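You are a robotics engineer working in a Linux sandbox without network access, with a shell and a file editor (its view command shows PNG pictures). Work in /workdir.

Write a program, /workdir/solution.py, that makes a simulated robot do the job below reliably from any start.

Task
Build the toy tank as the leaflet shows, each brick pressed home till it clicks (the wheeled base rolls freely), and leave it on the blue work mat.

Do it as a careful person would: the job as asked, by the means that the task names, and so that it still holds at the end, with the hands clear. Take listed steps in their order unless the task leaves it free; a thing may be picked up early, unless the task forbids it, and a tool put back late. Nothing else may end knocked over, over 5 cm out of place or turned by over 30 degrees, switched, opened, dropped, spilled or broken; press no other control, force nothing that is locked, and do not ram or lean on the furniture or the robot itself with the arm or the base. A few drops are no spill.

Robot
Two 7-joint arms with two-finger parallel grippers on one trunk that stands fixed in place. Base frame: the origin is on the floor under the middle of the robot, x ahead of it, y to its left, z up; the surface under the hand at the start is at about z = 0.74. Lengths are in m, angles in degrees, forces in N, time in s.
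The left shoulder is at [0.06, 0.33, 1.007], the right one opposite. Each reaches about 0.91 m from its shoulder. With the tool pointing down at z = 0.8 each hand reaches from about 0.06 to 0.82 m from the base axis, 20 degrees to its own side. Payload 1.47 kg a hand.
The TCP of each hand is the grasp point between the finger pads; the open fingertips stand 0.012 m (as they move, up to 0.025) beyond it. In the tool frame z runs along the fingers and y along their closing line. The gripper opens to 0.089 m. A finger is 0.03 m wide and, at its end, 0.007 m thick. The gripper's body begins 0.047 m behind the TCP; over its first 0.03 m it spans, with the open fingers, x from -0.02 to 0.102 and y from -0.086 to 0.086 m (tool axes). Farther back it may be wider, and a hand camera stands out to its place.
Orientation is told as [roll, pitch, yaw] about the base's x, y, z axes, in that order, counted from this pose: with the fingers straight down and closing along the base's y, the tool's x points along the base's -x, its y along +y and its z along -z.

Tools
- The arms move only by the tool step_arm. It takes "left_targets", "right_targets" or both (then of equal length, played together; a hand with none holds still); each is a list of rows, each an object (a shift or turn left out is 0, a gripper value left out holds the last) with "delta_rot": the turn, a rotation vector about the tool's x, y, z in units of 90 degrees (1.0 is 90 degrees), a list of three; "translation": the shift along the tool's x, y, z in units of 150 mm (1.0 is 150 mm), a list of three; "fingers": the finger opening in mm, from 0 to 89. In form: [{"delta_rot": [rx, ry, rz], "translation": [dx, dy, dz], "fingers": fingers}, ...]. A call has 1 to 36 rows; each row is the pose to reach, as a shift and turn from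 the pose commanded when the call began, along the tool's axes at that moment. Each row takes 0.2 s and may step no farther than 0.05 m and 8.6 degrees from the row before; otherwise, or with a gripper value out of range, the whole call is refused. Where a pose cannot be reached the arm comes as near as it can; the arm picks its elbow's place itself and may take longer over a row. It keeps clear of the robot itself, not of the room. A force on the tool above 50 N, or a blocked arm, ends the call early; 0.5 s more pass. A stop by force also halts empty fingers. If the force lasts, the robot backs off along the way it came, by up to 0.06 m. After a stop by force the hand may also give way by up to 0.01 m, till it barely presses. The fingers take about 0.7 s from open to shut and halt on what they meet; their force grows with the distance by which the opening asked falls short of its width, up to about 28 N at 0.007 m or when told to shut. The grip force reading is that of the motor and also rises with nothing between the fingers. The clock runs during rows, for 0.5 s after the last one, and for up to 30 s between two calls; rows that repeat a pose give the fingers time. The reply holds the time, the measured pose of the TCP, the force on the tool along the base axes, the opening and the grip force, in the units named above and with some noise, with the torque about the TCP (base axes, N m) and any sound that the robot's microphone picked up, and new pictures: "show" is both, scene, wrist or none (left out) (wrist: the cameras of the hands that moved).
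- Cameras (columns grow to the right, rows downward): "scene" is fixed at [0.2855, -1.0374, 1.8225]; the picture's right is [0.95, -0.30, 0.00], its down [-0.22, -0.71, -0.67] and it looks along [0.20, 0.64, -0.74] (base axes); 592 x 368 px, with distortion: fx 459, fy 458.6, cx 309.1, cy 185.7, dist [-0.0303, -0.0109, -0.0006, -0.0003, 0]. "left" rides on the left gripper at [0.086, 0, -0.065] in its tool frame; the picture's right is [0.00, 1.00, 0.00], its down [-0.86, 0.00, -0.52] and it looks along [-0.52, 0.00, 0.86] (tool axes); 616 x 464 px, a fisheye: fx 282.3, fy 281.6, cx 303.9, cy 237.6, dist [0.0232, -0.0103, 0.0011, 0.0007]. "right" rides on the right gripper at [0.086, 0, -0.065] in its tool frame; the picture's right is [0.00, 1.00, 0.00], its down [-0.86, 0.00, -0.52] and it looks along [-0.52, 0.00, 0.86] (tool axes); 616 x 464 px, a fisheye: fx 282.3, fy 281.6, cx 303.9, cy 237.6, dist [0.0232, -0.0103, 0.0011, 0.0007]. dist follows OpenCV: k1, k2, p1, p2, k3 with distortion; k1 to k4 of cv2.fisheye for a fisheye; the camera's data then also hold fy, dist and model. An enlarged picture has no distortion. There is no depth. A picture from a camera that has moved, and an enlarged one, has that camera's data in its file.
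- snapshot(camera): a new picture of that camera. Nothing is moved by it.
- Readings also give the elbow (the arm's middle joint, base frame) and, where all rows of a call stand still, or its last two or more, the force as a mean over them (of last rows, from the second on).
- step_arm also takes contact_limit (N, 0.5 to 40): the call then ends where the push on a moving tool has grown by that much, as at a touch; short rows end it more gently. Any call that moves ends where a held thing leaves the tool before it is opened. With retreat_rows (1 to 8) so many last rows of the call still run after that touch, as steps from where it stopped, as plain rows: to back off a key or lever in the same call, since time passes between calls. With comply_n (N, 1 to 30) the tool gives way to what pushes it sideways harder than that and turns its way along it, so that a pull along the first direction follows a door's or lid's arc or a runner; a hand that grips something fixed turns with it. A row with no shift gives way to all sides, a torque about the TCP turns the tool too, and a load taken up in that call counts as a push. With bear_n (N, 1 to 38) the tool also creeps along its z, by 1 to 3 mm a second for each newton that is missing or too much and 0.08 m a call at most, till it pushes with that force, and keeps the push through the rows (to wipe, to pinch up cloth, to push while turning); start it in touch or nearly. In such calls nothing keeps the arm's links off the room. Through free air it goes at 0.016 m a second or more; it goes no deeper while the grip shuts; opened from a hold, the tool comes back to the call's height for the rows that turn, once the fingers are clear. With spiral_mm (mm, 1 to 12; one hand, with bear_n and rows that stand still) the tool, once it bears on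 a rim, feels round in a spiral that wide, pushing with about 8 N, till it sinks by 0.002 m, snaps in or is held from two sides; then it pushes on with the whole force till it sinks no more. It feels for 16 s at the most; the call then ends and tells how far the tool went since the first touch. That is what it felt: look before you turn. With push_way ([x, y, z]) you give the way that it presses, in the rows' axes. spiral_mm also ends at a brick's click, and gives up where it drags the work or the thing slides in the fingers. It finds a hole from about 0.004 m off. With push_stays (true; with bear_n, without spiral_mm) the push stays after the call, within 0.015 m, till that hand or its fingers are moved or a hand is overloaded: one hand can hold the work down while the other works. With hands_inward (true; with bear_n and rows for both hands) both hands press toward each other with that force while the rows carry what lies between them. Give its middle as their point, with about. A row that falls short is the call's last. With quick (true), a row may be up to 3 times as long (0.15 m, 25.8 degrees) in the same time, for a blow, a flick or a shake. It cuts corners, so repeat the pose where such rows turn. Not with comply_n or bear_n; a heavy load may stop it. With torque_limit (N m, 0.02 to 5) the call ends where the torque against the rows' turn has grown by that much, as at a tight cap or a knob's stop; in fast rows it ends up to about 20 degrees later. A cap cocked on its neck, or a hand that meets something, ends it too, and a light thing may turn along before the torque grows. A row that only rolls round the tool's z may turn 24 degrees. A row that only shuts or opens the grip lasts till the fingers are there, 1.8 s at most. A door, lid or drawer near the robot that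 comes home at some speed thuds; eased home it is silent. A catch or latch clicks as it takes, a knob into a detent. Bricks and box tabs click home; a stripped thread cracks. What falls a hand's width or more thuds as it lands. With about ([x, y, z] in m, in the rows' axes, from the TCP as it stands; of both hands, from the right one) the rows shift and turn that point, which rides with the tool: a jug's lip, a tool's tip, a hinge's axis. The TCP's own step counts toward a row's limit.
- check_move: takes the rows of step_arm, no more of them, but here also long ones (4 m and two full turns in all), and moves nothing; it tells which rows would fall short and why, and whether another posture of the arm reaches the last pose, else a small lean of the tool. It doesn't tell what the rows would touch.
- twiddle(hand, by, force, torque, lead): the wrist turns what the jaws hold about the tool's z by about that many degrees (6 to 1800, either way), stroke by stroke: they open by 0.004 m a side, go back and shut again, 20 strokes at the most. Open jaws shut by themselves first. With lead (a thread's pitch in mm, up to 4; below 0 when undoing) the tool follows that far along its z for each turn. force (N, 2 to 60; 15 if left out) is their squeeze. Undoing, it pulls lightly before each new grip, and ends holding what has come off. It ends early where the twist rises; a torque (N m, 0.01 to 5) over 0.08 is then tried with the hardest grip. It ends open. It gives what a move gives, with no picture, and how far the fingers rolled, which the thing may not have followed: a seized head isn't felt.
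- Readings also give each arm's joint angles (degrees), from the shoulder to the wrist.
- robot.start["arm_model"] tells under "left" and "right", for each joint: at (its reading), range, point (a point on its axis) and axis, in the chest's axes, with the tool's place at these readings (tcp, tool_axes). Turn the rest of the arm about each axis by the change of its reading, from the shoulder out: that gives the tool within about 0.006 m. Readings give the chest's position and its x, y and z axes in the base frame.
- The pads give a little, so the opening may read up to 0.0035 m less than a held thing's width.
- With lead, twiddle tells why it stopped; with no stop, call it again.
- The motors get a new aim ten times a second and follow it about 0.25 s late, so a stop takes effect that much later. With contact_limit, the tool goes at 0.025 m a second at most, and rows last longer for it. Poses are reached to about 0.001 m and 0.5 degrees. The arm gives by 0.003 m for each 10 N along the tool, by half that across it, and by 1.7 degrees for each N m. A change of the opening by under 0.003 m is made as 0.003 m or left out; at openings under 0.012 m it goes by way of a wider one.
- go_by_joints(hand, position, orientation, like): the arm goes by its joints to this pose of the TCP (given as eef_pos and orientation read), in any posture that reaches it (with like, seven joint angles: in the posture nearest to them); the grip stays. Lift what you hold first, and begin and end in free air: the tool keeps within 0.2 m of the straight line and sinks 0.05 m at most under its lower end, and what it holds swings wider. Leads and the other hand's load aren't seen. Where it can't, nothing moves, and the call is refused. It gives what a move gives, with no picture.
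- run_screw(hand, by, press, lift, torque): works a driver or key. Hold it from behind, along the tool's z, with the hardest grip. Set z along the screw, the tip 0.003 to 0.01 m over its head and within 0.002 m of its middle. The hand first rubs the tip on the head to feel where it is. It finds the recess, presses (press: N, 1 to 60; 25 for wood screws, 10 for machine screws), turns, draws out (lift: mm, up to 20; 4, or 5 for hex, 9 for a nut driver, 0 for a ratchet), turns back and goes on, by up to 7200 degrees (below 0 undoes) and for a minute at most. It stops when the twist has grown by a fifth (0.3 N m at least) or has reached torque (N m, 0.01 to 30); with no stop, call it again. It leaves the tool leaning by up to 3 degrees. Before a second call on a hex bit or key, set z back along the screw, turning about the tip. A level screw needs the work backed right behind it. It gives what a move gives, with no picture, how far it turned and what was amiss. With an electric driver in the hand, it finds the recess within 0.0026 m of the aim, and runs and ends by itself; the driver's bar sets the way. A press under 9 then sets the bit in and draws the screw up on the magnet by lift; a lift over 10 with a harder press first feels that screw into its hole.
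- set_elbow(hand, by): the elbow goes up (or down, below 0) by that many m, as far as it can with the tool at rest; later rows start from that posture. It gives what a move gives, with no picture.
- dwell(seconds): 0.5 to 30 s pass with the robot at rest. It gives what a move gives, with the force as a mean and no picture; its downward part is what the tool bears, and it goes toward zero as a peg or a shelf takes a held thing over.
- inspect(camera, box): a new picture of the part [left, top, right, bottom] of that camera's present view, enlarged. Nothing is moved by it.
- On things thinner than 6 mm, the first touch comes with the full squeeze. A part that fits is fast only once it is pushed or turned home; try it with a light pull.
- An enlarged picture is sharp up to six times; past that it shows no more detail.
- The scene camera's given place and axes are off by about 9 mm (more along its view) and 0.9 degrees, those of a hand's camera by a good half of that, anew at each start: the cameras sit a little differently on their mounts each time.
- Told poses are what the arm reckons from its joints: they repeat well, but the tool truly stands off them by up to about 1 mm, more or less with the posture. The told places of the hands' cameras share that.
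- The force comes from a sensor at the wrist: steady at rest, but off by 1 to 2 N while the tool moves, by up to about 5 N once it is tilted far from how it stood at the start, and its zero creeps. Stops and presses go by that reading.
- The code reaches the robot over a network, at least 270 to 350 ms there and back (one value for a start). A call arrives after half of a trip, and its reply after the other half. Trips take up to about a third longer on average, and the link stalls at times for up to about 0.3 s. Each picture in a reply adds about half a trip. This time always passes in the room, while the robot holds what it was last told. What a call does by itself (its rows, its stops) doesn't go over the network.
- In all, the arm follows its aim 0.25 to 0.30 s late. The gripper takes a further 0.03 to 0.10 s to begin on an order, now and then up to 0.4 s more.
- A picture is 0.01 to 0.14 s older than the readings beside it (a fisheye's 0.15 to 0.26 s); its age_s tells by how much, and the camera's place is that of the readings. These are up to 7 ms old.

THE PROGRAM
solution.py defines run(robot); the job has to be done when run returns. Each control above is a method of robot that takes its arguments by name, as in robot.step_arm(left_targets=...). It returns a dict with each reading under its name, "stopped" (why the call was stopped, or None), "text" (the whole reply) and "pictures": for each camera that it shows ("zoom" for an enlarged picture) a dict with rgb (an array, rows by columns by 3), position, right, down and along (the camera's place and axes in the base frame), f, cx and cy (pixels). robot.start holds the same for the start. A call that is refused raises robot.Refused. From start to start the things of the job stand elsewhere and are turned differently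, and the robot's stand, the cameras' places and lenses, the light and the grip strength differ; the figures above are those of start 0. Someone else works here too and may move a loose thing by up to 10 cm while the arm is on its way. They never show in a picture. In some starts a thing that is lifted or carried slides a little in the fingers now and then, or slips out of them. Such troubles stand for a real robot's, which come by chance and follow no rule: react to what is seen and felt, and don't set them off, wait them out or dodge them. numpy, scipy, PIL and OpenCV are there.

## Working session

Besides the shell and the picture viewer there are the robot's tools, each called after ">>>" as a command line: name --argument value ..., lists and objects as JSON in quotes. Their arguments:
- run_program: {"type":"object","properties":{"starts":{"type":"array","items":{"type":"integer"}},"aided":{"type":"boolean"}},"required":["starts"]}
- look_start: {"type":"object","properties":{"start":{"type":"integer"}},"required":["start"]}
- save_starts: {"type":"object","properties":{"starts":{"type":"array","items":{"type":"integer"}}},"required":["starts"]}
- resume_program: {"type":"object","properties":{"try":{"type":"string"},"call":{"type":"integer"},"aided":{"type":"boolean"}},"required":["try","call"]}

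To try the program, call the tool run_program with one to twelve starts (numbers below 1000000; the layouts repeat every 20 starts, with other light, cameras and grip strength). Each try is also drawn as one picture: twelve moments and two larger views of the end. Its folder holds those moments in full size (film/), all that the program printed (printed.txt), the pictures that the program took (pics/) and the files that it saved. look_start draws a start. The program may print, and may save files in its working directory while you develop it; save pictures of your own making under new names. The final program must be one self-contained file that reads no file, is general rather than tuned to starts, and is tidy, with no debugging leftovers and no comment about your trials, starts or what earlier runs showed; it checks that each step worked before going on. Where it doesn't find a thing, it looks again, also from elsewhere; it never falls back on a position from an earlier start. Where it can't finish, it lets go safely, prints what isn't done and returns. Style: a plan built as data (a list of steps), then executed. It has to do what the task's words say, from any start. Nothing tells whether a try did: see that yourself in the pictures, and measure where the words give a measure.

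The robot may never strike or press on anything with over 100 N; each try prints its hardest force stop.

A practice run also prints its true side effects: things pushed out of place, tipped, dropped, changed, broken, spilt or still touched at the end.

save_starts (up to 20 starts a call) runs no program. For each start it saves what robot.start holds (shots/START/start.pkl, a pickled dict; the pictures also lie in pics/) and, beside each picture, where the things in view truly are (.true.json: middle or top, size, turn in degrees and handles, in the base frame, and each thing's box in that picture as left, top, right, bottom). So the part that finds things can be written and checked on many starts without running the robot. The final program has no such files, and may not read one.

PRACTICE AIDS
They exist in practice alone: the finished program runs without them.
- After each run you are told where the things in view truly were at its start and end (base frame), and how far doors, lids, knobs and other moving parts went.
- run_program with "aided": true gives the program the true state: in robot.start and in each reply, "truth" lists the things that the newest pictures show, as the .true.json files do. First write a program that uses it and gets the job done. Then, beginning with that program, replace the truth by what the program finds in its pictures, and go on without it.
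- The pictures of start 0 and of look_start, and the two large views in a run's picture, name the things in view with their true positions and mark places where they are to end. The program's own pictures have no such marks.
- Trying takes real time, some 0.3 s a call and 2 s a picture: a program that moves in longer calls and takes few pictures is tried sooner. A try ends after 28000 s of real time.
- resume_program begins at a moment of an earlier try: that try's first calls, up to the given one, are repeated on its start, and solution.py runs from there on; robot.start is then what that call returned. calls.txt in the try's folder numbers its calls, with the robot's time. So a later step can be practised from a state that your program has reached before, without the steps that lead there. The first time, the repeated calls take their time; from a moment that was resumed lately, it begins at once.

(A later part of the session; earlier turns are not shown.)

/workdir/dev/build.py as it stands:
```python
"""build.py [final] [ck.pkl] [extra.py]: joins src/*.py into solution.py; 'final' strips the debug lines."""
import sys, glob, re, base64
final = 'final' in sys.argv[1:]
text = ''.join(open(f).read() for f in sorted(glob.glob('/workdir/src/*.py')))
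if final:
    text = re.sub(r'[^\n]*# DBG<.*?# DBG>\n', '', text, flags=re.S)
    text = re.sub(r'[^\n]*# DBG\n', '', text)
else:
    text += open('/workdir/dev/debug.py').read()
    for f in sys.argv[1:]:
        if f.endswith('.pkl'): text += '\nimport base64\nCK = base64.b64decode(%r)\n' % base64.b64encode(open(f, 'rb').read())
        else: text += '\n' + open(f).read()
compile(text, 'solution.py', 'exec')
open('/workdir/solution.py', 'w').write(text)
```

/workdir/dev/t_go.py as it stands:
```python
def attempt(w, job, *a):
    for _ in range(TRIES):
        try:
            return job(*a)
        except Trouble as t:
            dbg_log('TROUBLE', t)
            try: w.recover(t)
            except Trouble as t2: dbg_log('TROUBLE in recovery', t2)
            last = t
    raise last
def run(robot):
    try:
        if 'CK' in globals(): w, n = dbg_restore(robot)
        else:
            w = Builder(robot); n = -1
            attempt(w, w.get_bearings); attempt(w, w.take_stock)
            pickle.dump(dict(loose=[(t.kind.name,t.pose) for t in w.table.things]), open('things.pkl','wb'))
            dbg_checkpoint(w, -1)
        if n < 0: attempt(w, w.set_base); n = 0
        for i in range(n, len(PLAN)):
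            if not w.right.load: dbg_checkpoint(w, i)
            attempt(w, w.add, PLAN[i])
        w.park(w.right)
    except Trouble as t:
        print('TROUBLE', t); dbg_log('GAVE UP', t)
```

>>> resume_program --try "030_start11" --call 548

```text
start 11: the program ran to its end; ended at 1850 s after 553 calls; force stops 5, the hardest at 78 N; side effects: show tank on the floor; show tank on the floor; picture: runs/031_start11/film.png
truly, at the start (base frame, m): blue work mat top [0.5, -0.2, 0.742], turned -90.0 degrees; dark grey wheeled base middle [0.564, -0.53, 0.758], turned -167.0 degrees; black two-by-six building plate middle [0.545, 0.016, 0.745], turned 56.0 degrees; black two-by-six building plate middle [0.368, -0.116, 0.747], turned 6.0 degrees; black two-by-six building plate middle [0.534, -0.409, 0.745], turned 137.0 degrees; green two-by-six brick middle [0.6, 0.202, 0.752], turned 79.0 degrees; green two-by-six brick middle [0.509, 0.191, 0.752], turned -149.0 degrees; yellow round brick middle [0.449, -0.052, 0.752], turned -163.0 degrees; yellow round brick middle [0.306, -0.648, 0.752], turned 117.0 degrees; green two-by-four sloped brick middle [0.449, 0.072, 0.752], turned 108.0 degrees; beige two-by-four building plate middle [0.37, -0.588, 0.745], turned 42.0 degrees; grey round brick middle [0.33, -0.275, 0.752], turned 164.0 degrees; light green two-by-four sloped brick middle [0.526, -0.672, 0.752], turned 45.0 degrees; light green two-by-four brick middle [0.454, 0.32, 0.752], turned 143.0 degrees; brown round brick middle [0.443, -0.675, 0.752], turned -173.0 degrees; dark grey one-by-eight brick middle [0.321, -0.446, 0.752], turned 68.0 degrees
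truly, at the end (base frame, m): blue work mat top [0.5, -0.2, 0.742], turned -90.0 degrees; dark grey wheeled base middle [0.326, -0.538, 0.018], turned 110.0 degrees; black two-by-six building plate middle [0.31, -0.493, 0.037], turned -160.0 degrees; black two-by-six building plate middle [0.326, -0.538, 0.037], turned -160.0 degrees; black two-by-six building plate middle [0.343, -0.583, 0.037], turned 20.0 degrees; green two-by-six brick middle [0.302, -0.564, 0.05], turned -70.0 degrees; green two-by-six brick middle [0.362, -0.542, 0.05], turned 110.0 degrees; yellow round brick middle [0.449, -0.051, 0.752], turned -161.0 degrees; green two-by-four sloped brick middle [0.31, -0.493, 0.05], turned 110.0 degrees; beige two-by-four building plate middle [0.37, -0.588, 0.745], turned 42.0 degrees; light green two-by-four sloped brick middle [0.526, -0.672, 0.752], turned 45.0 degrees; light green two-by-four brick middle [0.462, 0.065, 0.752], turned 143.0 degrees; brown round brick middle [0.443, -0.675, 0.752], turned -173.0 degrees; dark grey one-by-eight brick middle [0.314, -0.445, 0.752], turned 74.0 degrees; light green one-by-three brick middle [0.322, 0.025, 0.752], turned 19.0 degrees; black round brick middle [0.508, 0.128, 0.752], turned -179.0 degrees
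TROUBLE the left hand was stopped: stopped in row 4 (left hand): the arm was blocked; the commanded pose is now the measured one
```

```bash
cd /workdir && wc -l runs/030_start11/calls.txt runs/031_start11/calls.txt; for r in 030 031; do echo $r; sed -n '1,3p;100p;200p;300p;340p;348,356p;548p' runs/${r}_start11/calls.txt | cut -c1-150; done; cat runs/031_start11/log.txt | cut -c1-200 | head -20
```

```text
  602 runs/030_start11/calls.txt
 1101 runs/031_start11/calls.txt
 1703 total
030
1 0.2 s snapshot
2 0.7 s snapshot
3 2.2 s set_elbow
100 155.1 s snapshot
200 340.5 s step_arm
300 541.3 s inspect
340 626.7 s step_arm
348 639.1 s inspect
349 641.2 s step_arm
350 644.4 s step_arm
351 645.9 s step_arm
352 647.7 s step_arm
353 649.3 s step_arm
354 652.8 s step_arm
355 655.1 s step_arm
356 655.4 s inspect
548 1042.8 s inspect
031
1 0.2 s snapshot
2 0.7 s snapshot
3 2.2 s set_elbow
100 155.1 s snapshot
200 340.5 s step_arm
300 541.3 s inspect
340 626.7 s step_arm
348 639.1 s inspect
349 641.2 s step_arm
350 644.4 s step_arm
351 645.9 s step_arm
352 647.7 s step_arm
353 649.3 s step_arm
354 651.3 s step_arm
355 653.5 s step_arm
356 653.9 s inspect
548 1022.6 s inspect
[1023|224] CHECKPOINT 14 call 548
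[1023|224] STEP 14 black round brick
[1023|224] fetch black round brick [297.75  35.68] 180 31.60 7.48
[1024|225]   reply right right hand out of reach, approached as far as the arm can: row 2 (row 2: joint 2, 4 at its end (1 is at the shoulder); short by 0.031 m and 5.0 degrees)
[1024|225] TROUBLE the right hand fell short
[1026|226] STEP 14 black round brick
[1026|226] fetch black round brick [297.75  35.68] 180 31.60 7.48
[1030|229]   close look black round brick [ 6.4  -1.16  0.    0.    0.   -3.  ] 0.14
[1030|229]       colour [0.487, 0.408, 0.008]
[1030|229] TROUBLE the black round brick is not where it was
[1039|237]     guess 3 green 2x3 plate [461.34  76.25 740.48] share 0.44 shown 352
[1039|237]     guess 3 light green 1x3 brick [451.05  64.7  740.33] share 0.70 shown 241
[1039|237]       colour [0.411, 0.544, 0.105]
[1039|237]     guess 3 beige round plate [455.62  81.47 740.5 ] share 0.45 shown 215
[1039|237]   found 3 ('light green 1x3 brick', array([451.05,  64.7 , 740.33]), np.float64(142.7))
[1039|237]     guess 3 black round brick [488.56  56.9  740.46] share 0.22 shown 96
[1039|237]     guess 3 beige round plate [489.84  66.09 740.47] share 0.29 shown 200
[1039|237]     guess 3 light green 1x3 brick [487.33  56.82 740.46] share 0.32 shown 223
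[1039|237]     guess 3 green 2x3 plate [469.    86.16 740.45] share 0.16 shown 301
[1039|237]   found 3 None
```

View /workdir/runs/031_start11/film.png

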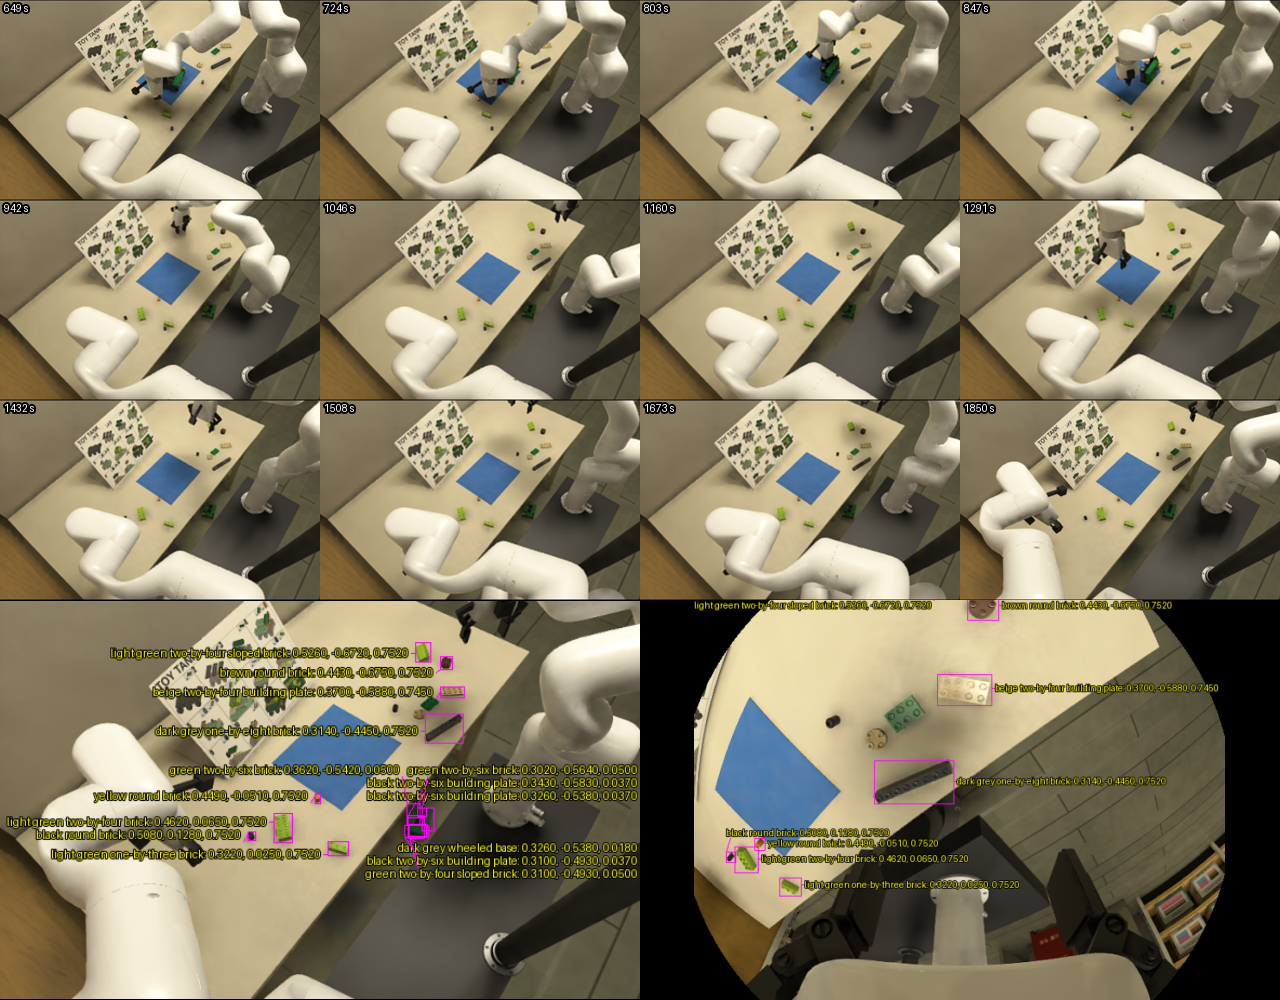

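```bash
cd /workdir; grep -n "TROUBLE\|reply\|GAVE" runs/031_start11/log.txt | cut -c1-260 | tail -40; python dev/build.py dev/t_go.py
```

```text
4:[1024|225]   reply right right hand out of reach, approached as far as the arm can: row 2 (row 2: joint 2, 4 at its end (1 is at the shoulder); short by 0.031 m and 5.0 degrees)
5:[1024|225] TROUBLE the right hand fell short
10:[1030|229] TROUBLE the black round brick is not where it was
40:[1056|250]   reply right stopped in row 13 (right hand): the force on the tool changed by as much as was asked; the commanded pose now lies on the row's line, as far along as the tool got
47:[1066|259] TROUBLE the tank is not where it was
48:[1076|268]   reply right stopped in row 12 (right hand): the force on the tool changed by as much as was asked; the commanded pose now lies on the row's line, as far along as the tool got
690:[1370|612] TROUBLE no tank was found
1296:[1648|907] TROUBLE no tank was found
1554:[1770|1029]   reply left the left forearm leant on something, up to 10 N
1724:[1849|1114]   reply left the left forearm leant on something, up to 37 N | stopped in row 4 (left hand): the arm was blocked; the commanded pose is now the measured one
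1725:[1849|1114] TROUBLE the left hand was stopped: stopped in row 4 (left hand): the arm was blocked; the commanded pose is now the measured one
1726:[1850|1115] GAVE UP the left hand was stopped: stopped in row 4 (left hand): the arm was blocked; the commanded pose is now the measured one
```

>>> run_program --starts '[20,21,22,23,24,25]'

```text
start 20: the program ran to its end; ended at 1601 s after 826 calls; force stops 0; side effects: none; picture: runs/032_start20/film.png
truly, at the start (base frame, m): blue work mat top [0.55, -0.05, 0.742], turned -90.0 degrees; dark grey wheeled base middle [0.597, -0.353, 0.758], turned -108.0 degrees; black two-by-six building plate middle [0.627, 0.26, 0.745], turned -119.0 degrees; black two-by-six building plate middle [0.474, 0.16, 0.745], turned -174.0 degrees; black two-by-six building plate middle [0.407, -0.54, 0.745], turned -137.0 degrees; green two-by-six brick middle [0.494, 0.366, 0.752], turned 9.0 degrees; green two-by-six brick middle [0.46, 0.249, 0.752], turned -108.0 degrees; yellow round brick middle [0.404, 0.291, 0.752], turned 81.0 degrees; yellow round brick middle [0.372, -0.111, 0.752], turned 147.0 degrees; green two-by-four sloped brick middle [0.758, 0.2, 0.752], turned 133.0 degrees; beige two-by-four building plate middle [0.468, -0.423, 0.745], turned 150.0 degrees; grey round brick middle [0.586, 0.146, 0.752], turned -159.0 degrees; light green two-by-four sloped brick middle [0.365, 0.051, 0.752], turned -152.0 degrees; light green two-by-four brick middle [0.499, 0.54, 0.752], turned -86.0 degrees; brown round brick middle [0.567, -0.241, 0.752], turned 120.0 degrees; dark grey one-by-eight brick middle [0.382, -0.33, 0.752], turned 70.0 degrees
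truly, at the end (base frame, m): dark grey wheeled base middle [0.53, -0.074, 0.76], turned -62.0 degrees; black two-by-six building plate middle [0.553, -0.116, 0.779], turned -152.0 degrees; black two-by-six building plate middle [0.507, -0.031, 0.779], turned -152.0 degrees; black two-by-six building plate middle [0.53, -0.074, 0.779], turned -152.0 degrees; green two-by-six brick middle [0.494, -0.075, 0.792], turned 118.0 degrees; yellow round brick middle [0.592, -0.104, 0.792], turned 139.0 degrees; yellow round brick middle [0.522, -0.142, 0.792], turned 100.0 degrees; green two-by-four sloped brick middle [0.553, -0.116, 0.792], turned -62.0 degrees; beige two-by-four building plate middle [0.507, -0.031, 0.805], turned -152.0 degrees; grey round brick middle [0.542, -0.113, 0.811], turned -175.0 degrees; light green two-by-four sloped brick middle [0.538, -0.088, 0.811], turned -62.0 degrees; light green two-by-four brick middle [0.522, -0.059, 0.811], turned 28.0 degrees; brown round brick middle [0.507, -0.031, 0.818], turned -152.0 degrees; dark grey one-by-eight brick middle [0.538, -0.105, 0.831], turned 118.0 degrees; light green one-by-three brick middle [0.533, -0.063, 0.831], turned -62.0 degrees; black round brick middle [0.498, -0.064, 0.831], turned 118.0 degrees
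TROUBLE the left hand was stopped: stopped in row 3 (left hand): the arm was blocked; the commanded pose is now the measured one

start 21: the program ran to its end; ended at 393 s after 214 calls; force stops 0; side effects: none; picture: runs/032_start21/film.png
truly, at the start (base frame, m): blue work mat top [0.6, 0.0, 0.742], turned -90.0 degrees; dark grey wheeled base middle [0.545, -0.279, 0.758], turned 31.0 degrees; black two-by-six building plate middle [0.599, 0.473, 0.745], turned -172.0 degrees; black two-by-six building plate middle [0.58, 0.204, 0.745], turned 60.0 degrees; black two-by-six building plate middle [0.409, -0.118, 0.745], turned 97.0 degrees; green two-by-six brick middle [0.696, 0.349, 0.752], turned 148.0 degrees; green two-by-six brick middle [0.449, 0.165, 0.752], turned 16.0 degrees; yellow round brick middle [0.417, 0.327, 0.752], turned 35.0 degrees; yellow round brick middle [0.461, -0.435, 0.752], turned 139.0 degrees; green two-by-four sloped brick middle [0.667, 0.224, 0.752], turned -134.0 degrees; beige two-by-four building plate middle [0.545, -0.45, 0.745], turned -152.0 degrees; grey round brick middle [0.487, 0.346, 0.752], turned -27.0 degrees; light green two-by-four sloped brick middle [0.711, -0.222, 0.752], turned -29.0 degrees; light green two-by-four brick middle [0.419, 0.417, 0.752], turned 110.0 degrees; brown round brick middle [0.436, -0.026, 0.752], turned 103.0 degrees; dark grey one-by-eight brick middle [0.42, -0.248, 0.752], turned 96.0 degrees
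truly, at the end (base frame, m): blue work mat top [0.6, 0.0, 0.742], turned -90.0 degrees; dark grey wheeled base middle [0.571, -0.004, 0.76], turned 121.0 degrees; black two-by-six building plate middle [0.599, 0.473, 0.745], turned -172.0 degrees; black two-by-six building plate middle [0.457, -0.118, 0.745], turned 92.0 degrees; black two-by-six building plate middle [0.571, -0.004, 0.779], turned 31.0 degrees; green two-by-six brick middle [0.696, 0.349, 0.752], turned 148.0 degrees; green two-by-six brick middle [0.449, 0.165, 0.752], turned 16.0 degrees; yellow round brick middle [0.417, 0.327, 0.752], turned 35.0 degrees; yellow round brick middle [0.461, -0.435, 0.752], turned 139.0 degrees; green two-by-four sloped brick middle [0.667, 0.224, 0.752], turned -134.0 degrees; beige two-by-four building plate middle [0.545, -0.45, 0.745], turned -152.0 degrees; grey round brick middle [0.487, 0.346, 0.752], turned -27.0 degrees; light green two-by-four sloped brick middle [0.711, -0.222, 0.752], turned -29.0 degrees; light green two-by-four brick middle [0.419, 0.417, 0.752], turned 110.0 degrees; brown round brick middle [0.436, -0.026, 0.752], turned 103.0 degrees; dark grey one-by-eight brick middle [0.42, -0.248, 0.752], turned 96.0 degrees
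TROUBLE the black 2x6 plate was not gripped

start 22: the program ran to its end; ended at 525 s after 284 calls; force stops 0; side effects: none; picture: runs/032_start22/film.png
truly, at the start (base frame, m): blue work mat top [0.45, -0.1, 0.742], turned -90.0 degrees; dark grey wheeled base middle [0.613, -0.382, 0.758], turned 103.0 degrees; black two-by-six building plate middle [0.534, 0.213, 0.745], turned 10.0 degrees; black two-by-six building plate middle [0.346, 0.2, 0.745], turned -105.0 degrees; black two-by-six building plate middle [0.296, -0.335, 0.745], turned 126.0 degrees; green two-by-six brick middle [0.329, 0.315, 0.752], turned -99.0 degrees; green two-by-six brick middle [0.463, 0.082, 0.752], turned -179.0 degrees; yellow round brick middle [0.334, 0.453, 0.752], turned 101.0 degrees; yellow round brick middle [0.372, -0.383, 0.752], turned -85.0 degrees; green two-by-four sloped brick middle [0.286, -0.016, 0.752], turned -94.0 degrees; beige two-by-four building plate middle [0.458, -0.551, 0.745], turned -159.0 degrees; grey round brick middle [0.249, 0.202, 0.752], turned 117.0 degrees; light green two-by-four sloped brick middle [0.48, -0.4, 0.752], turned 79.0 degrees; light green two-by-four brick middle [0.263, 0.107, 0.752], turned -76.0 degrees; brown round brick middle [0.266, -0.437, 0.752], turned -130.0 degrees; dark grey one-by-eight brick middle [0.264, -0.143, 0.752], turned 130.0 degrees
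truly, at the end (base frame, m): blue work mat top [0.45, -0.1, 0.742], turned -90.0 degrees; dark grey wheeled base middle [0.449, -0.119, 0.76], turned 119.0 degrees; black two-by-six building plate middle [0.472, -0.161, 0.779], turned -151.0 degrees; black two-by-six building plate middle [0.426, -0.077, 0.779], turned -151.0 degrees; black two-by-six building plate middle [0.449, -0.119, 0.779], turned -151.0 degrees; green two-by-six brick middle [0.329, 0.315, 0.752], turned -99.0 degrees; green two-by-six brick middle [0.413, -0.12, 0.792], turned -61.0 degrees; yellow round brick middle [0.334, 0.453, 0.752], turned 101.0 degrees; yellow round brick middle [0.372, -0.383, 0.752], turned -85.0 degrees; green two-by-four sloped brick middle [0.286, -0.016, 0.752], turned -94.0 degrees; beige two-by-four building plate middle [0.458, -0.551, 0.745], turned -159.0 degrees; grey round brick middle [0.249, 0.202, 0.752], turned 117.0 degrees; light green two-by-four sloped brick middle [0.48, -0.4, 0.752], turned 79.0 degrees; light green two-by-four brick middle [0.263, 0.107, 0.752], turned -76.0 degrees; brown round brick middle [0.266, -0.437, 0.752], turned -130.0 degrees; dark grey one-by-eight brick middle [0.264, -0.143, 0.752], turned 130.0 degrees
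TROUBLE the right hand fell short

start 23: the program ran to its end; ended at 1755 s after 870 calls; force stops 0; side effects: none; picture: runs/032_start23/film.png
truly, at the start (base frame, m): blue work mat top [0.55, -0.15, 0.742], turned -90.0 degrees; dark grey wheeled base middle [0.654, -0.408, 0.758], turned 161.0 degrees; black two-by-six building plate middle [0.526, 0.368, 0.745], turned 159.0 degrees; black two-by-six building plate middle [0.533, 0.252, 0.745], turned -70.0 degrees; black two-by-six building plate middle [0.392, -0.118, 0.746], turned 36.0 degrees; green two-by-six brick middle [0.66, 0.2, 0.752], turned -171.0 degrees; green two-by-six brick middle [0.502, 0.076, 0.752], turned -94.0 degrees; yellow round brick middle [0.376, 0.229, 0.752], turned 95.0 degrees; yellow round brick middle [0.409, -0.511, 0.752], turned -36.0 degrees; green two-by-four sloped brick middle [0.456, 0.25, 0.752], turned 25.0 degrees; beige two-by-four building plate middle [0.494, -0.632, 0.745], turned -76.0 degrees; grey round brick middle [0.647, 0.253, 0.752], turned 128.0 degrees; light green two-by-four sloped brick middle [0.518, -0.351, 0.752], turned -172.0 degrees; light green two-by-four brick middle [0.427, 0.15, 0.752], turned 174.0 degrees; brown round brick middle [0.621, -0.537, 0.752], turned 52.0 degrees; dark grey one-by-eight brick middle [0.442, -0.318, 0.752], turned -58.0 degrees
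truly, at the end (base frame, m): dark grey wheeled base middle [0.523, -0.167, 0.76], turned 111.0 degrees; black two-by-six building plate middle [0.54, -0.212, 0.779], turned -159.0 degrees; black two-by-six building plate middle [0.506, -0.122, 0.779], turned -159.0 degrees; black two-by-six building plate middle [0.523, -0.167, 0.779], turned -159.0 degrees; green two-by-six brick middle [0.547, -0.14, 0.792], turned 111.0 degrees; green two-by-six brick middle [0.487, -0.163, 0.792], turned -69.0 degrees; yellow round brick middle [0.58, -0.205, 0.792], turned 55.0 degrees; yellow round brick middle [0.505, -0.233, 0.792], turned 15.0 degrees; green two-by-four sloped brick middle [0.54, -0.212, 0.792], turned -69.0 degrees; beige two-by-four building plate middle [0.506, -0.122, 0.805], turned 21.0 degrees; grey round brick middle [0.529, -0.207, 0.811], turned 117.0 degrees; light green two-by-four sloped brick middle [0.528, -0.182, 0.811], turned -69.0 degrees; light green two-by-four brick middle [0.517, -0.152, 0.811], turned -159.0 degrees; brown round brick middle [0.506, -0.122, 0.818], turned -159.0 degrees; dark grey one-by-eight brick middle [0.527, -0.199, 0.831], turned 111.0 degrees; light green one-by-three brick middle [0.528, -0.156, 0.831], turned -69.0 degrees

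start 24: the program crashed; ended at 753 s after 347 calls; force stops 0; side effects: show tank is still touched; show tank is still touched; picture: runs/032_start24/film.png
truly, at the start (base frame, m): blue work mat top [0.55, 0.0, 0.742], turned -90.0 degrees; dark grey wheeled base middle [0.605, -0.284, 0.758], turned -70.0 degrees; black two-by-six building plate middle [0.576, 0.433, 0.745], turned 43.0 degrees; black two-by-six building plate middle [0.413, 0.064, 0.747], turned 5.0 degrees; black two-by-six building plate middle [0.534, -0.071, 0.747], turned -51.0 degrees; green two-by-six brick middle [0.392, 0.552, 0.752], turned 46.0 degrees; green two-by-six brick middle [0.641, 0.207, 0.752], turned -58.0 degrees; yellow round brick middle [0.555, 0.209, 0.752], turned 27.0 degrees; yellow round brick middle [0.366, -0.253, 0.752], turned -40.0 degrees; green two-by-four sloped brick middle [0.482, 0.202, 0.752], turned 97.0 degrees; beige two-by-four building plate middle [0.473, -0.363, 0.745], turned 89.0 degrees; grey round brick middle [0.484, 0.368, 0.752], turned 71.0 degrees; light green two-by-four sloped brick middle [0.404, -0.46, 0.752], turned 139.0 degrees; light green two-by-four brick middle [0.756, 0.307, 0.752], turned -50.0 degrees; brown round brick middle [0.556, -0.418, 0.752], turned 46.0 degrees; dark grey one-by-eight brick middle [0.362, -0.147, 0.752], turned -72.0 degrees
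truly, at the end (base frame, m): blue work mat top [0.55, 0.0, 0.742], turned -90.0 degrees; dark grey wheeled base middle [0.569, -0.289, 0.957], turned 0.0 degrees; black two-by-six building plate middle [0.576, 0.433, 0.745], turned 43.0 degrees; black two-by-six building plate middle [0.569, -0.288, 0.976], turned 90.0 degrees; black two-by-six building plate middle [0.569, -0.288, 0.983], turned 90.0 degrees; green two-by-six brick middle [0.392, 0.552, 0.752], turned 46.0 degrees; green two-by-six brick middle [0.641, 0.207, 0.752], turned -58.0 degrees; yellow round brick middle [0.555, 0.209, 0.752], turned 27.0 degrees; yellow round brick middle [0.366, -0.253, 0.752], turned -40.0 degrees; green two-by-four sloped brick middle [0.482, 0.202, 0.752], turned 97.0 degrees; beige two-by-four building plate middle [0.473, -0.363, 0.745], turned 89.0 degrees; grey round brick middle [0.484, 0.368, 0.752], turned 71.0 degrees; light green two-by-four sloped brick middle [0.404, -0.46, 0.752], turned 139.0 degrees; light green two-by-four brick middle [0.756, 0.307, 0.752], turned -50.0 degrees; brown round brick middle [0.556, -0.418, 0.752], turned 46.0 degrees; dark grey one-by-eight brick middle [0.362, -0.147, 0.752], turned -72.0 degrees
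Traceback (most recent call last):
  File "solution.py", line 1819, in run
    attempt(w, w.add, PLAN[i])
    ~~~~~~~^^^^^^^^^^^^^^^^^^^
  File "solution.py", line 1801, in attempt
    return job(*a)
  File "solution.py", line 1705, in add
    self.tank = self.find(self.tank.kind)
                ~~~~~~~~~^^^^^^^^^^^^^^^^
  File "solution.py", line 1251, in find
    self.survey(shift)
    ~~~~~~~~~~~^^^^^^^
  File "solution.py", line 1225, in survey
    self.table.look_over(arm)
    ~~~~~~~~~~~~~~~~~~~~^^^^^
  File "solution.py", line 1100, in look_over
    self.explain(arm.closeup((*middle, self.height), min(radius + 12, 130)), overview, blob)
    ~~~~~~~~~~~~^^^^^^^^^^^^^^^^^^^^^^^^^^^^^^^^^^^^^^^^^^^^^^^^^^^^^^^^^^^^^^^^^^^^^^^^^^^^
  File "solution.py", line 1110, in explain
    thing = identify(self.stock, view, overview, patches[0], self.ground, self.neighbours(xy))
  File "solution.py", line 681, in identify
    for form, pose in guesses_for(kinds, view, overview, blob, ground, blockers)[:5]:
                      ~~~~~~~~~~~^^^^^^^^^^^^^^^^^^^^^^^^^^^^^^^^^^^^^^^^^^^^^^^
  File "solution.py", line 670, in guesses_for
    fitting = shifts[sample(room, cells, cv2.INTER_NEAREST).all(1)]
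                     ~~~~~~^^^^^^^^^^^^^^^^^^^^^^^^^^^^^^^^
  File "solution.py", line 373, in sample
    return cv2.remap(image, pixels[..., 0], pixels[..., 1], method)
           ~~~~~~~~~^^^^^^^^^^^^^^^^^^^^^^^^^^^^^^^^^^^^^^^^^^^^^^^
cv2.error: OpenCV(4.12.0) /io/opencv/modules/imgproc/src/imgwarp.cpp:1713: error: (-215:Assertion failed) dst.cols < SHRT_MAX && dst.rows < SHRT_MAX && src.cols < SHRT_MAX && src.rows < SHRT_MAX in function 'remap'

start 25: the program ran to its end; ended at 145 s after 90 calls; force stops 0; side effects: none; picture: runs/032_start25/film.png
truly, at the start (base frame, m): blue work mat top [0.45, -0.15, 0.742], turned -90.0 degrees; dark grey wheeled base middle [0.563, -0.482, 0.758], turned -173.0 degrees; black two-by-six building plate middle [0.387, 0.265, 0.745], turned 99.0 degrees; black two-by-six building plate middle [0.413, 0.113, 0.745], turned -134.0 degrees; black two-by-six building plate middle [0.298, -0.364, 0.745], turned 39.0 degrees; green two-by-six brick middle [0.556, 0.158, 0.752], turned -102.0 degrees; green two-by-six brick middle [0.532, 0.03, 0.752], turned -9.0 degrees; yellow round brick middle [0.255, -0.277, 0.752], turned 140.0 degrees; yellow round brick middle [0.308, -0.298, 0.752], turned -6.0 degrees; green two-by-four sloped brick middle [0.326, 0.125, 0.752], turned 19.0 degrees; beige two-by-four building plate middle [0.449, -0.612, 0.745], turned 46.0 degrees; grey round brick middle [0.325, 0.344, 0.752], turned 112.0 degrees; light green two-by-four sloped brick middle [0.452, -0.355, 0.752], turned -98.0 degrees; light green two-by-four brick middle [0.464, 0.246, 0.752], turned -154.0 degrees; brown round brick middle [0.386, -0.47, 0.752], turned 155.0 degrees; dark grey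 one-by-eight brick middle [0.267, -0.144, 0.752], turned -123.0 degrees
truly, at the end (base frame, m): blue work mat top [0.45, -0.15, 0.742], turned -90.0 degrees; dark grey wheeled base middle [0.563, -0.482, 0.758], turned -173.0 degrees; black two-by-six building plate middle [0.387, 0.265, 0.745], turned 99.0 degrees; black two-by-six building plate middle [0.413, 0.113, 0.745], turned -134.0 degrees; black two-by-six building plate middle [0.298, -0.364, 0.745], turned 39.0 degrees; green two-by-six brick middle [0.556, 0.158, 0.752], turned -102.0 degrees; green two-by-six brick middle [0.532, 0.03, 0.752], turned -9.0 degrees; yellow round brick middle [0.255, -0.277, 0.752], turned 140.0 degrees; yellow round brick middle [0.308, -0.298, 0.752], turned -6.0 degrees; green two-by-four sloped brick middle [0.326, 0.125, 0.752], turned 19.0 degrees; beige two-by-four building plate middle [0.449, -0.612, 0.745], turned 46.0 degrees; grey round brick middle [0.325, 0.344, 0.752], turned 112.0 degrees; light green two-by-four sloped brick middle [0.452, -0.355, 0.752], turned -98.0 degrees; light green two-by-four brick middle [0.464, 0.246, 0.752], turned -154.0 degrees; brown round brick middle [0.386, -0.47, 0.752], turned 155.0 degrees; dark grey one-by-eight brick middle [0.267, -0.144, 0.752], turned -123.0 degrees
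TROUBLE the left hand was stopped: stopped in row 3 (left hand): the arm was blocked (forearm on something outside); the commanded pose is now the measured one
```

View /workdir/runs/032_start23/film.png

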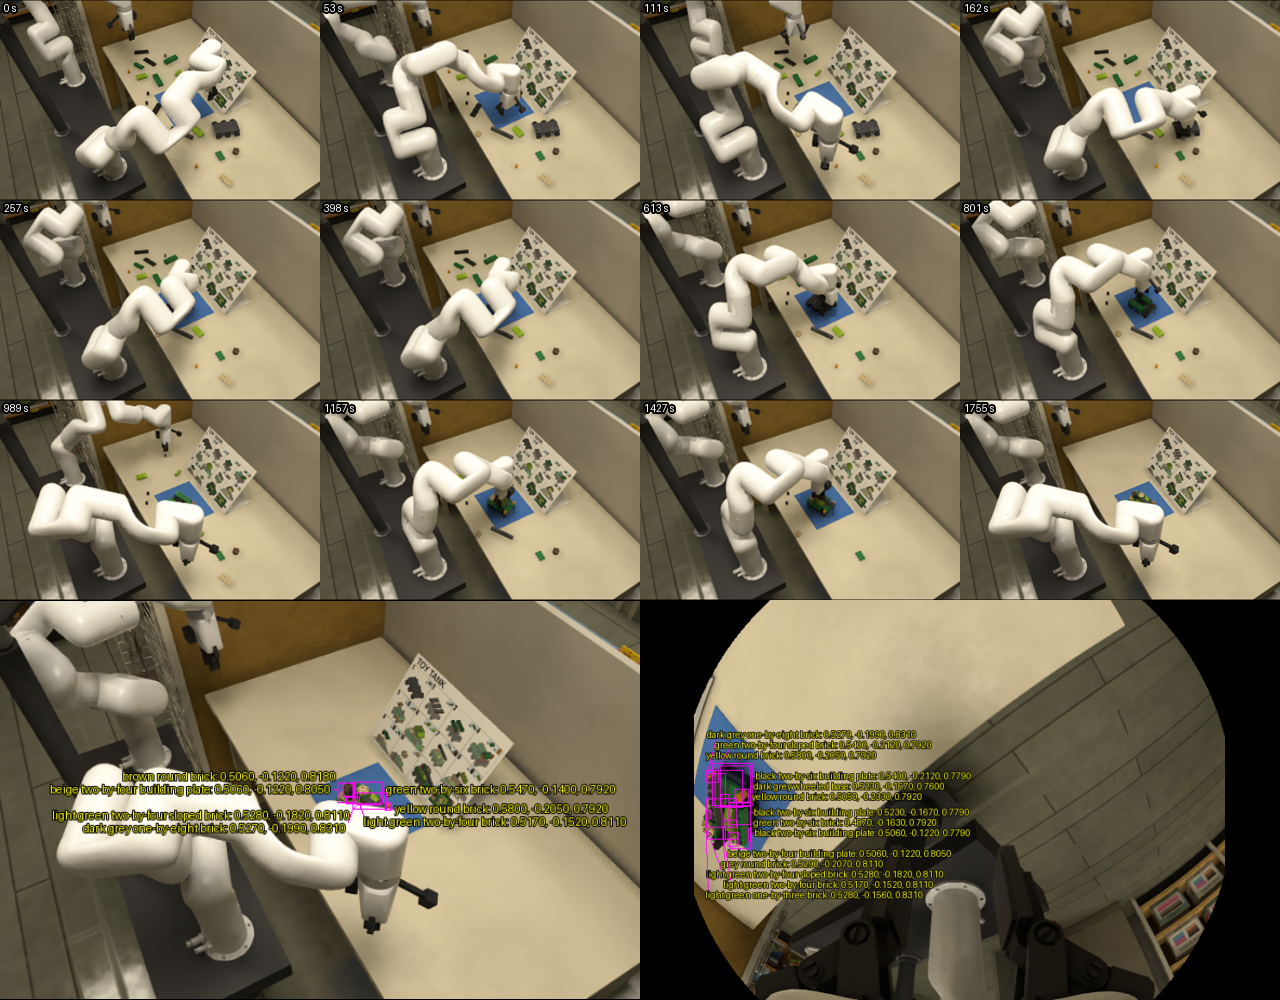

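```bash
cd /workdir; for s in 20 21 22 23 24 25; do echo "== $s"; grep "TROUBLE\|GAVE\|LOST\|leant\|thud\|out of reach\|left the tool\|roll back" runs/032_start$s/log.txt | cut -c1-210 | head -24; done
```

```text
== 20
[276|311]   roll back [  6.42 -12.39]
[376|413]   roll back [ 3.87 -7.5 ]
[443|473]   roll back [-7.84 15.02]
[469|491]   reply left stopped in row 4 (left hand): the held thing left the tool; the commanded pose is now the measured one
[469|491] TROUBLE the left hand was stopped: stopped in row 4 (left hand): the held thing left the tool; the commanded pose is now the measured one
[469|491] LOST green 2x6 brick [493.  366.  799.8]
[916|845]   reply left the left forearm leant on something, up to 54 N | hardest press of base, trunk or arm so far: 52 N | stopped in row 16 (left hand): the arm was blocked (forearm on something outside); the
[916|845] TROUBLE the left hand was stopped: stopped in row 16 (left hand): the arm was blocked (forearm on something outside); the commanded pose is now the measured one
[1000|914]   reply left the left forearm leant on something, up to 31 N | hardest press of base, trunk or arm so far: 52 N
[1000|914] TROUBLE the fingers did not get down beside the light green 2x4 brick
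[1002|914]   reply left the left forearm leant on something, up to 32 N | hardest press of base, trunk or arm so far: 52 N
[1019|925]   reply left the left forearm leant on something, up to 23 N | hardest press of base, trunk or arm so far: 52 N
[1019|925] TROUBLE the fingers did not get down beside the light green 2x4 brick
[1021|926]   reply left the left forearm leant on something, up to 25 N | hardest press of base, trunk or arm so far: 52 N
[1038|938]   reply left the left forearm leant on something, up to 32 N | hardest press of base, trunk or arm so far: 52 N | stopped in row 16 (left hand): the force on the tool changed by as much as was asked;
[1039|939]   reply left the left forearm leant on something, up to 42 N | hardest press of base, trunk or arm so far: 52 N | stopped in row 3 (left hand): the arm was blocked; the commanded pose is now the meas
[1039|939] TROUBLE the left hand was stopped: stopped in row 3 (left hand): the arm was blocked; the commanded pose is now the measured one
[1041|940]   reply left the left forearm leant on something, up to 13 N | hardest press of base, trunk or arm so far: 52 N
[1291|1140]   reply left hardest press of base, trunk or arm so far: 52 N | stopped in row 11 (left hand): the held thing left the tool; the commanded pose is now the measured one
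[1291|1140] TROUBLE the left hand was stopped: stopped in row 11 (left hand): the held thing left the tool; the commanded pose is now the measured one
[1291|1140] LOST black round brick [497.9  98.7 801. ]
[1313|1156]   reply left the left forearm leant on something, up to 9 N | hardest press of base, trunk or arm so far: 52 N
[1315|1157]   reply left the left forearm leant on something, up to 30 N | hardest press of base, trunk or arm so far: 52 N
[1316|1158]   reply left the left forearm leant on something, up to 36 N | hardest press of base, trunk or arm so far: 52 N
== 21
[276|288] TROUBLE the black 2x6 plate was not gripped
[298|302] TROUBLE the black 2x6 plate was not gripped
[320|318] TROUBLE the black 2x6 plate was not gripped
[342|337] TROUBLE the black 2x6 plate was not gripped
[364|352] TROUBLE the black 2x6 plate was not gripped
[385|367] TROUBLE the black 2x6 plate was not gripped
[391|373] GAVE UP the black 2x6 plate was not gripped
== 22
[493|486]   roll back [-15.37  28.05]
[504|494]   reply right right hand out of reach, approached as far as the arm can: row 12 (row 12: the arm would meet the other arm; short by 0.02 m and 2.0 degrees)
[505|495]   reply right right hand out of reach, approached as far as the arm can: row 1 (row 1: the arm would meet the other arm; short by 0.01 m and 1.0 degrees)
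[505|495] TROUBLE the right hand fell short
[507|496]   reply right right hand out of reach, approached as far as the arm can: row 1 (row 1: the arm would meet the other arm; short by 0.02 m and 2.0 degrees)
[508|496]   reply right right hand out of reach, approached as far as the arm can: row 1 (row 1: the arm would meet the other arm; short by 0.006 m and 1.0 degrees)
[508|496] TROUBLE the right hand fell short
[511|497]   reply right right hand out of reach, approached as far as the arm can: row 1 (row 1: the arm would meet the other arm; short by 0.02 m and 2.0 degrees)
[512|498]   reply right right hand out of reach, approached as far as the arm can: row 1 (row 1: the arm would meet the other arm; short by 0.007 m and 1.0 degrees)
[512|498] TROUBLE the right hand fell short
[515|499]   reply right right hand out of reach, approached as far as the arm can: row 1 (row 1: the arm would meet the other arm; short by 0.02 m and 2.0 degrees)
[516|500]   reply right right hand out of reach, approached as far as the arm can: row 1 (row 1: the arm would meet the other arm; short by 0.007 m and 1.0 degrees)
[516|500] TROUBLE the right hand fell short
[518|501]   reply right right hand out of reach, approached as far as the arm can: row 1 (row 1: the arm would meet the other arm; short by 0.02 m and 2.0 degrees)
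[520|501]   reply right right hand out of reach, approached as far as the arm can: row 1 (row 1: the arm would meet the other arm; short by 0.007 m and 1.0 degrees)
[520|501] TROUBLE the right hand fell short
[522|503]   reply right right hand out of reach, approached as far as the arm can: row 1 (row 1: the arm would meet the other arm; short by 0.02 m and 2.0 degrees)
[523|503]   reply right right hand out of reach, approached as far as the arm can: row 1 (row 1: the arm would meet the other arm; short by 0.007 m and 1.0 degrees)
[523|503] TROUBLE the right hand fell short
[525|504] GAVE UP the right hand fell short
== 23
[360|392] TROUBLE the black 2x6 plate did not find its studs
[512|518]   roll back [ 3.48 -9.74]
[615|605]   roll back [  3.99 -11.17]
[743|722] TROUBLE the green 2x6 brick is not where it was
[812|773] TROUBLE the fingers did not get down beside the green slope
[1111|1013]   roll back [-6.24 15.88]
[1446|1329] TROUBLE the dark grey 1x8 brick did not find its studs
== 24
[369|409] TROUBLE the black 2x6 plate did not find its studs
[396|428]   reply right stopped in row 10 (right hand): the held thing left the tool; the commanded pose is now the measured one
[396|428] TROUBLE the right hand was stopped: stopped in row 10 (right hand): the held thing left the tool; the commanded pose is now the measured one
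[396|428] LOST black 2x6 plate [572.9  27.8 832.2]
[428|458] TROUBLE the tank is not where it was
[435|469] TROUBLE while freeing the right hand fell short
[443|477] TROUBLE while freeing the right hand fell short
[450|486] TROUBLE while freeing the right hand fell short
== 25
[111|118]   reply left the left forearm leant on something, up to 43 N | stopped in row 3 (left hand): the arm was blocked (forearm on something outside); the commanded pose is now the measured one
[111|118] TROUBLE the left hand was stopped: stopped in row 3 (left hand): the arm was blocked (forearm on something outside); the commanded pose is now the measured one
[118|125]   reply left the left forearm leant on something, up to 37 N | hardest press of base, trunk or arm so far: 33 N | stopped in row 3 (left hand): the arm was blocked (forearm on something outside); the 
[118|125] TROUBLE the left hand was stopped: stopped in row 3 (left hand): the arm was blocked (forearm on something outside); the commanded pose is now the measured one
[124|131]   reply left the left forearm leant on something, up to 43 N | hardest press of base, trunk or arm so far: 33 N | stopped in row 3 (left hand): the arm was blocked (forearm on something outside); the 
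[124|131] TROUBLE the left hand was stopped: stopped in row 3 (left hand): the arm was blocked (forearm on something outside); the commanded pose is now the measured one
[131|138]   reply left the left forearm leant on something, up to 38 N | hardest press of base, trunk or arm so far: 33 N | stopped in row 3 (left hand): the arm was blocked (forearm on something outside); the 
[131|138] TROUBLE the left hand was stopped: stopped in row 3 (left hand): the arm was blocked (forearm on something outside); the commanded pose is now the measured one
[137|143]   reply left the left forearm leant on something, up to 41 N | hardest press of base, trunk or arm so far: 33 N | stopped in row 3 (left hand): the arm was blocked (forearm on something outside); the 
[137|143] TROUBLE the left hand was stopped: stopped in row 3 (left hand): the arm was blocked (forearm on something outside); the commanded pose is now the measured one
[144|149]   reply left the left forearm leant on something, up to 41 N | hardest press of base, trunk or arm so far: 33 N | stopped in row 3 (left hand): the arm was blocked (forearm on something outside); the 
[144|149] TROUBLE the left hand was stopped: stopped in row 3 (left hand): the arm was blocked (forearm on something outside); the commanded pose is now the measured one
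[145|150] GAVE UP the left hand was stopped: stopped in row 3 (left hand): the arm was blocked (forearm on something outside); the commanded pose is now the measured one
```

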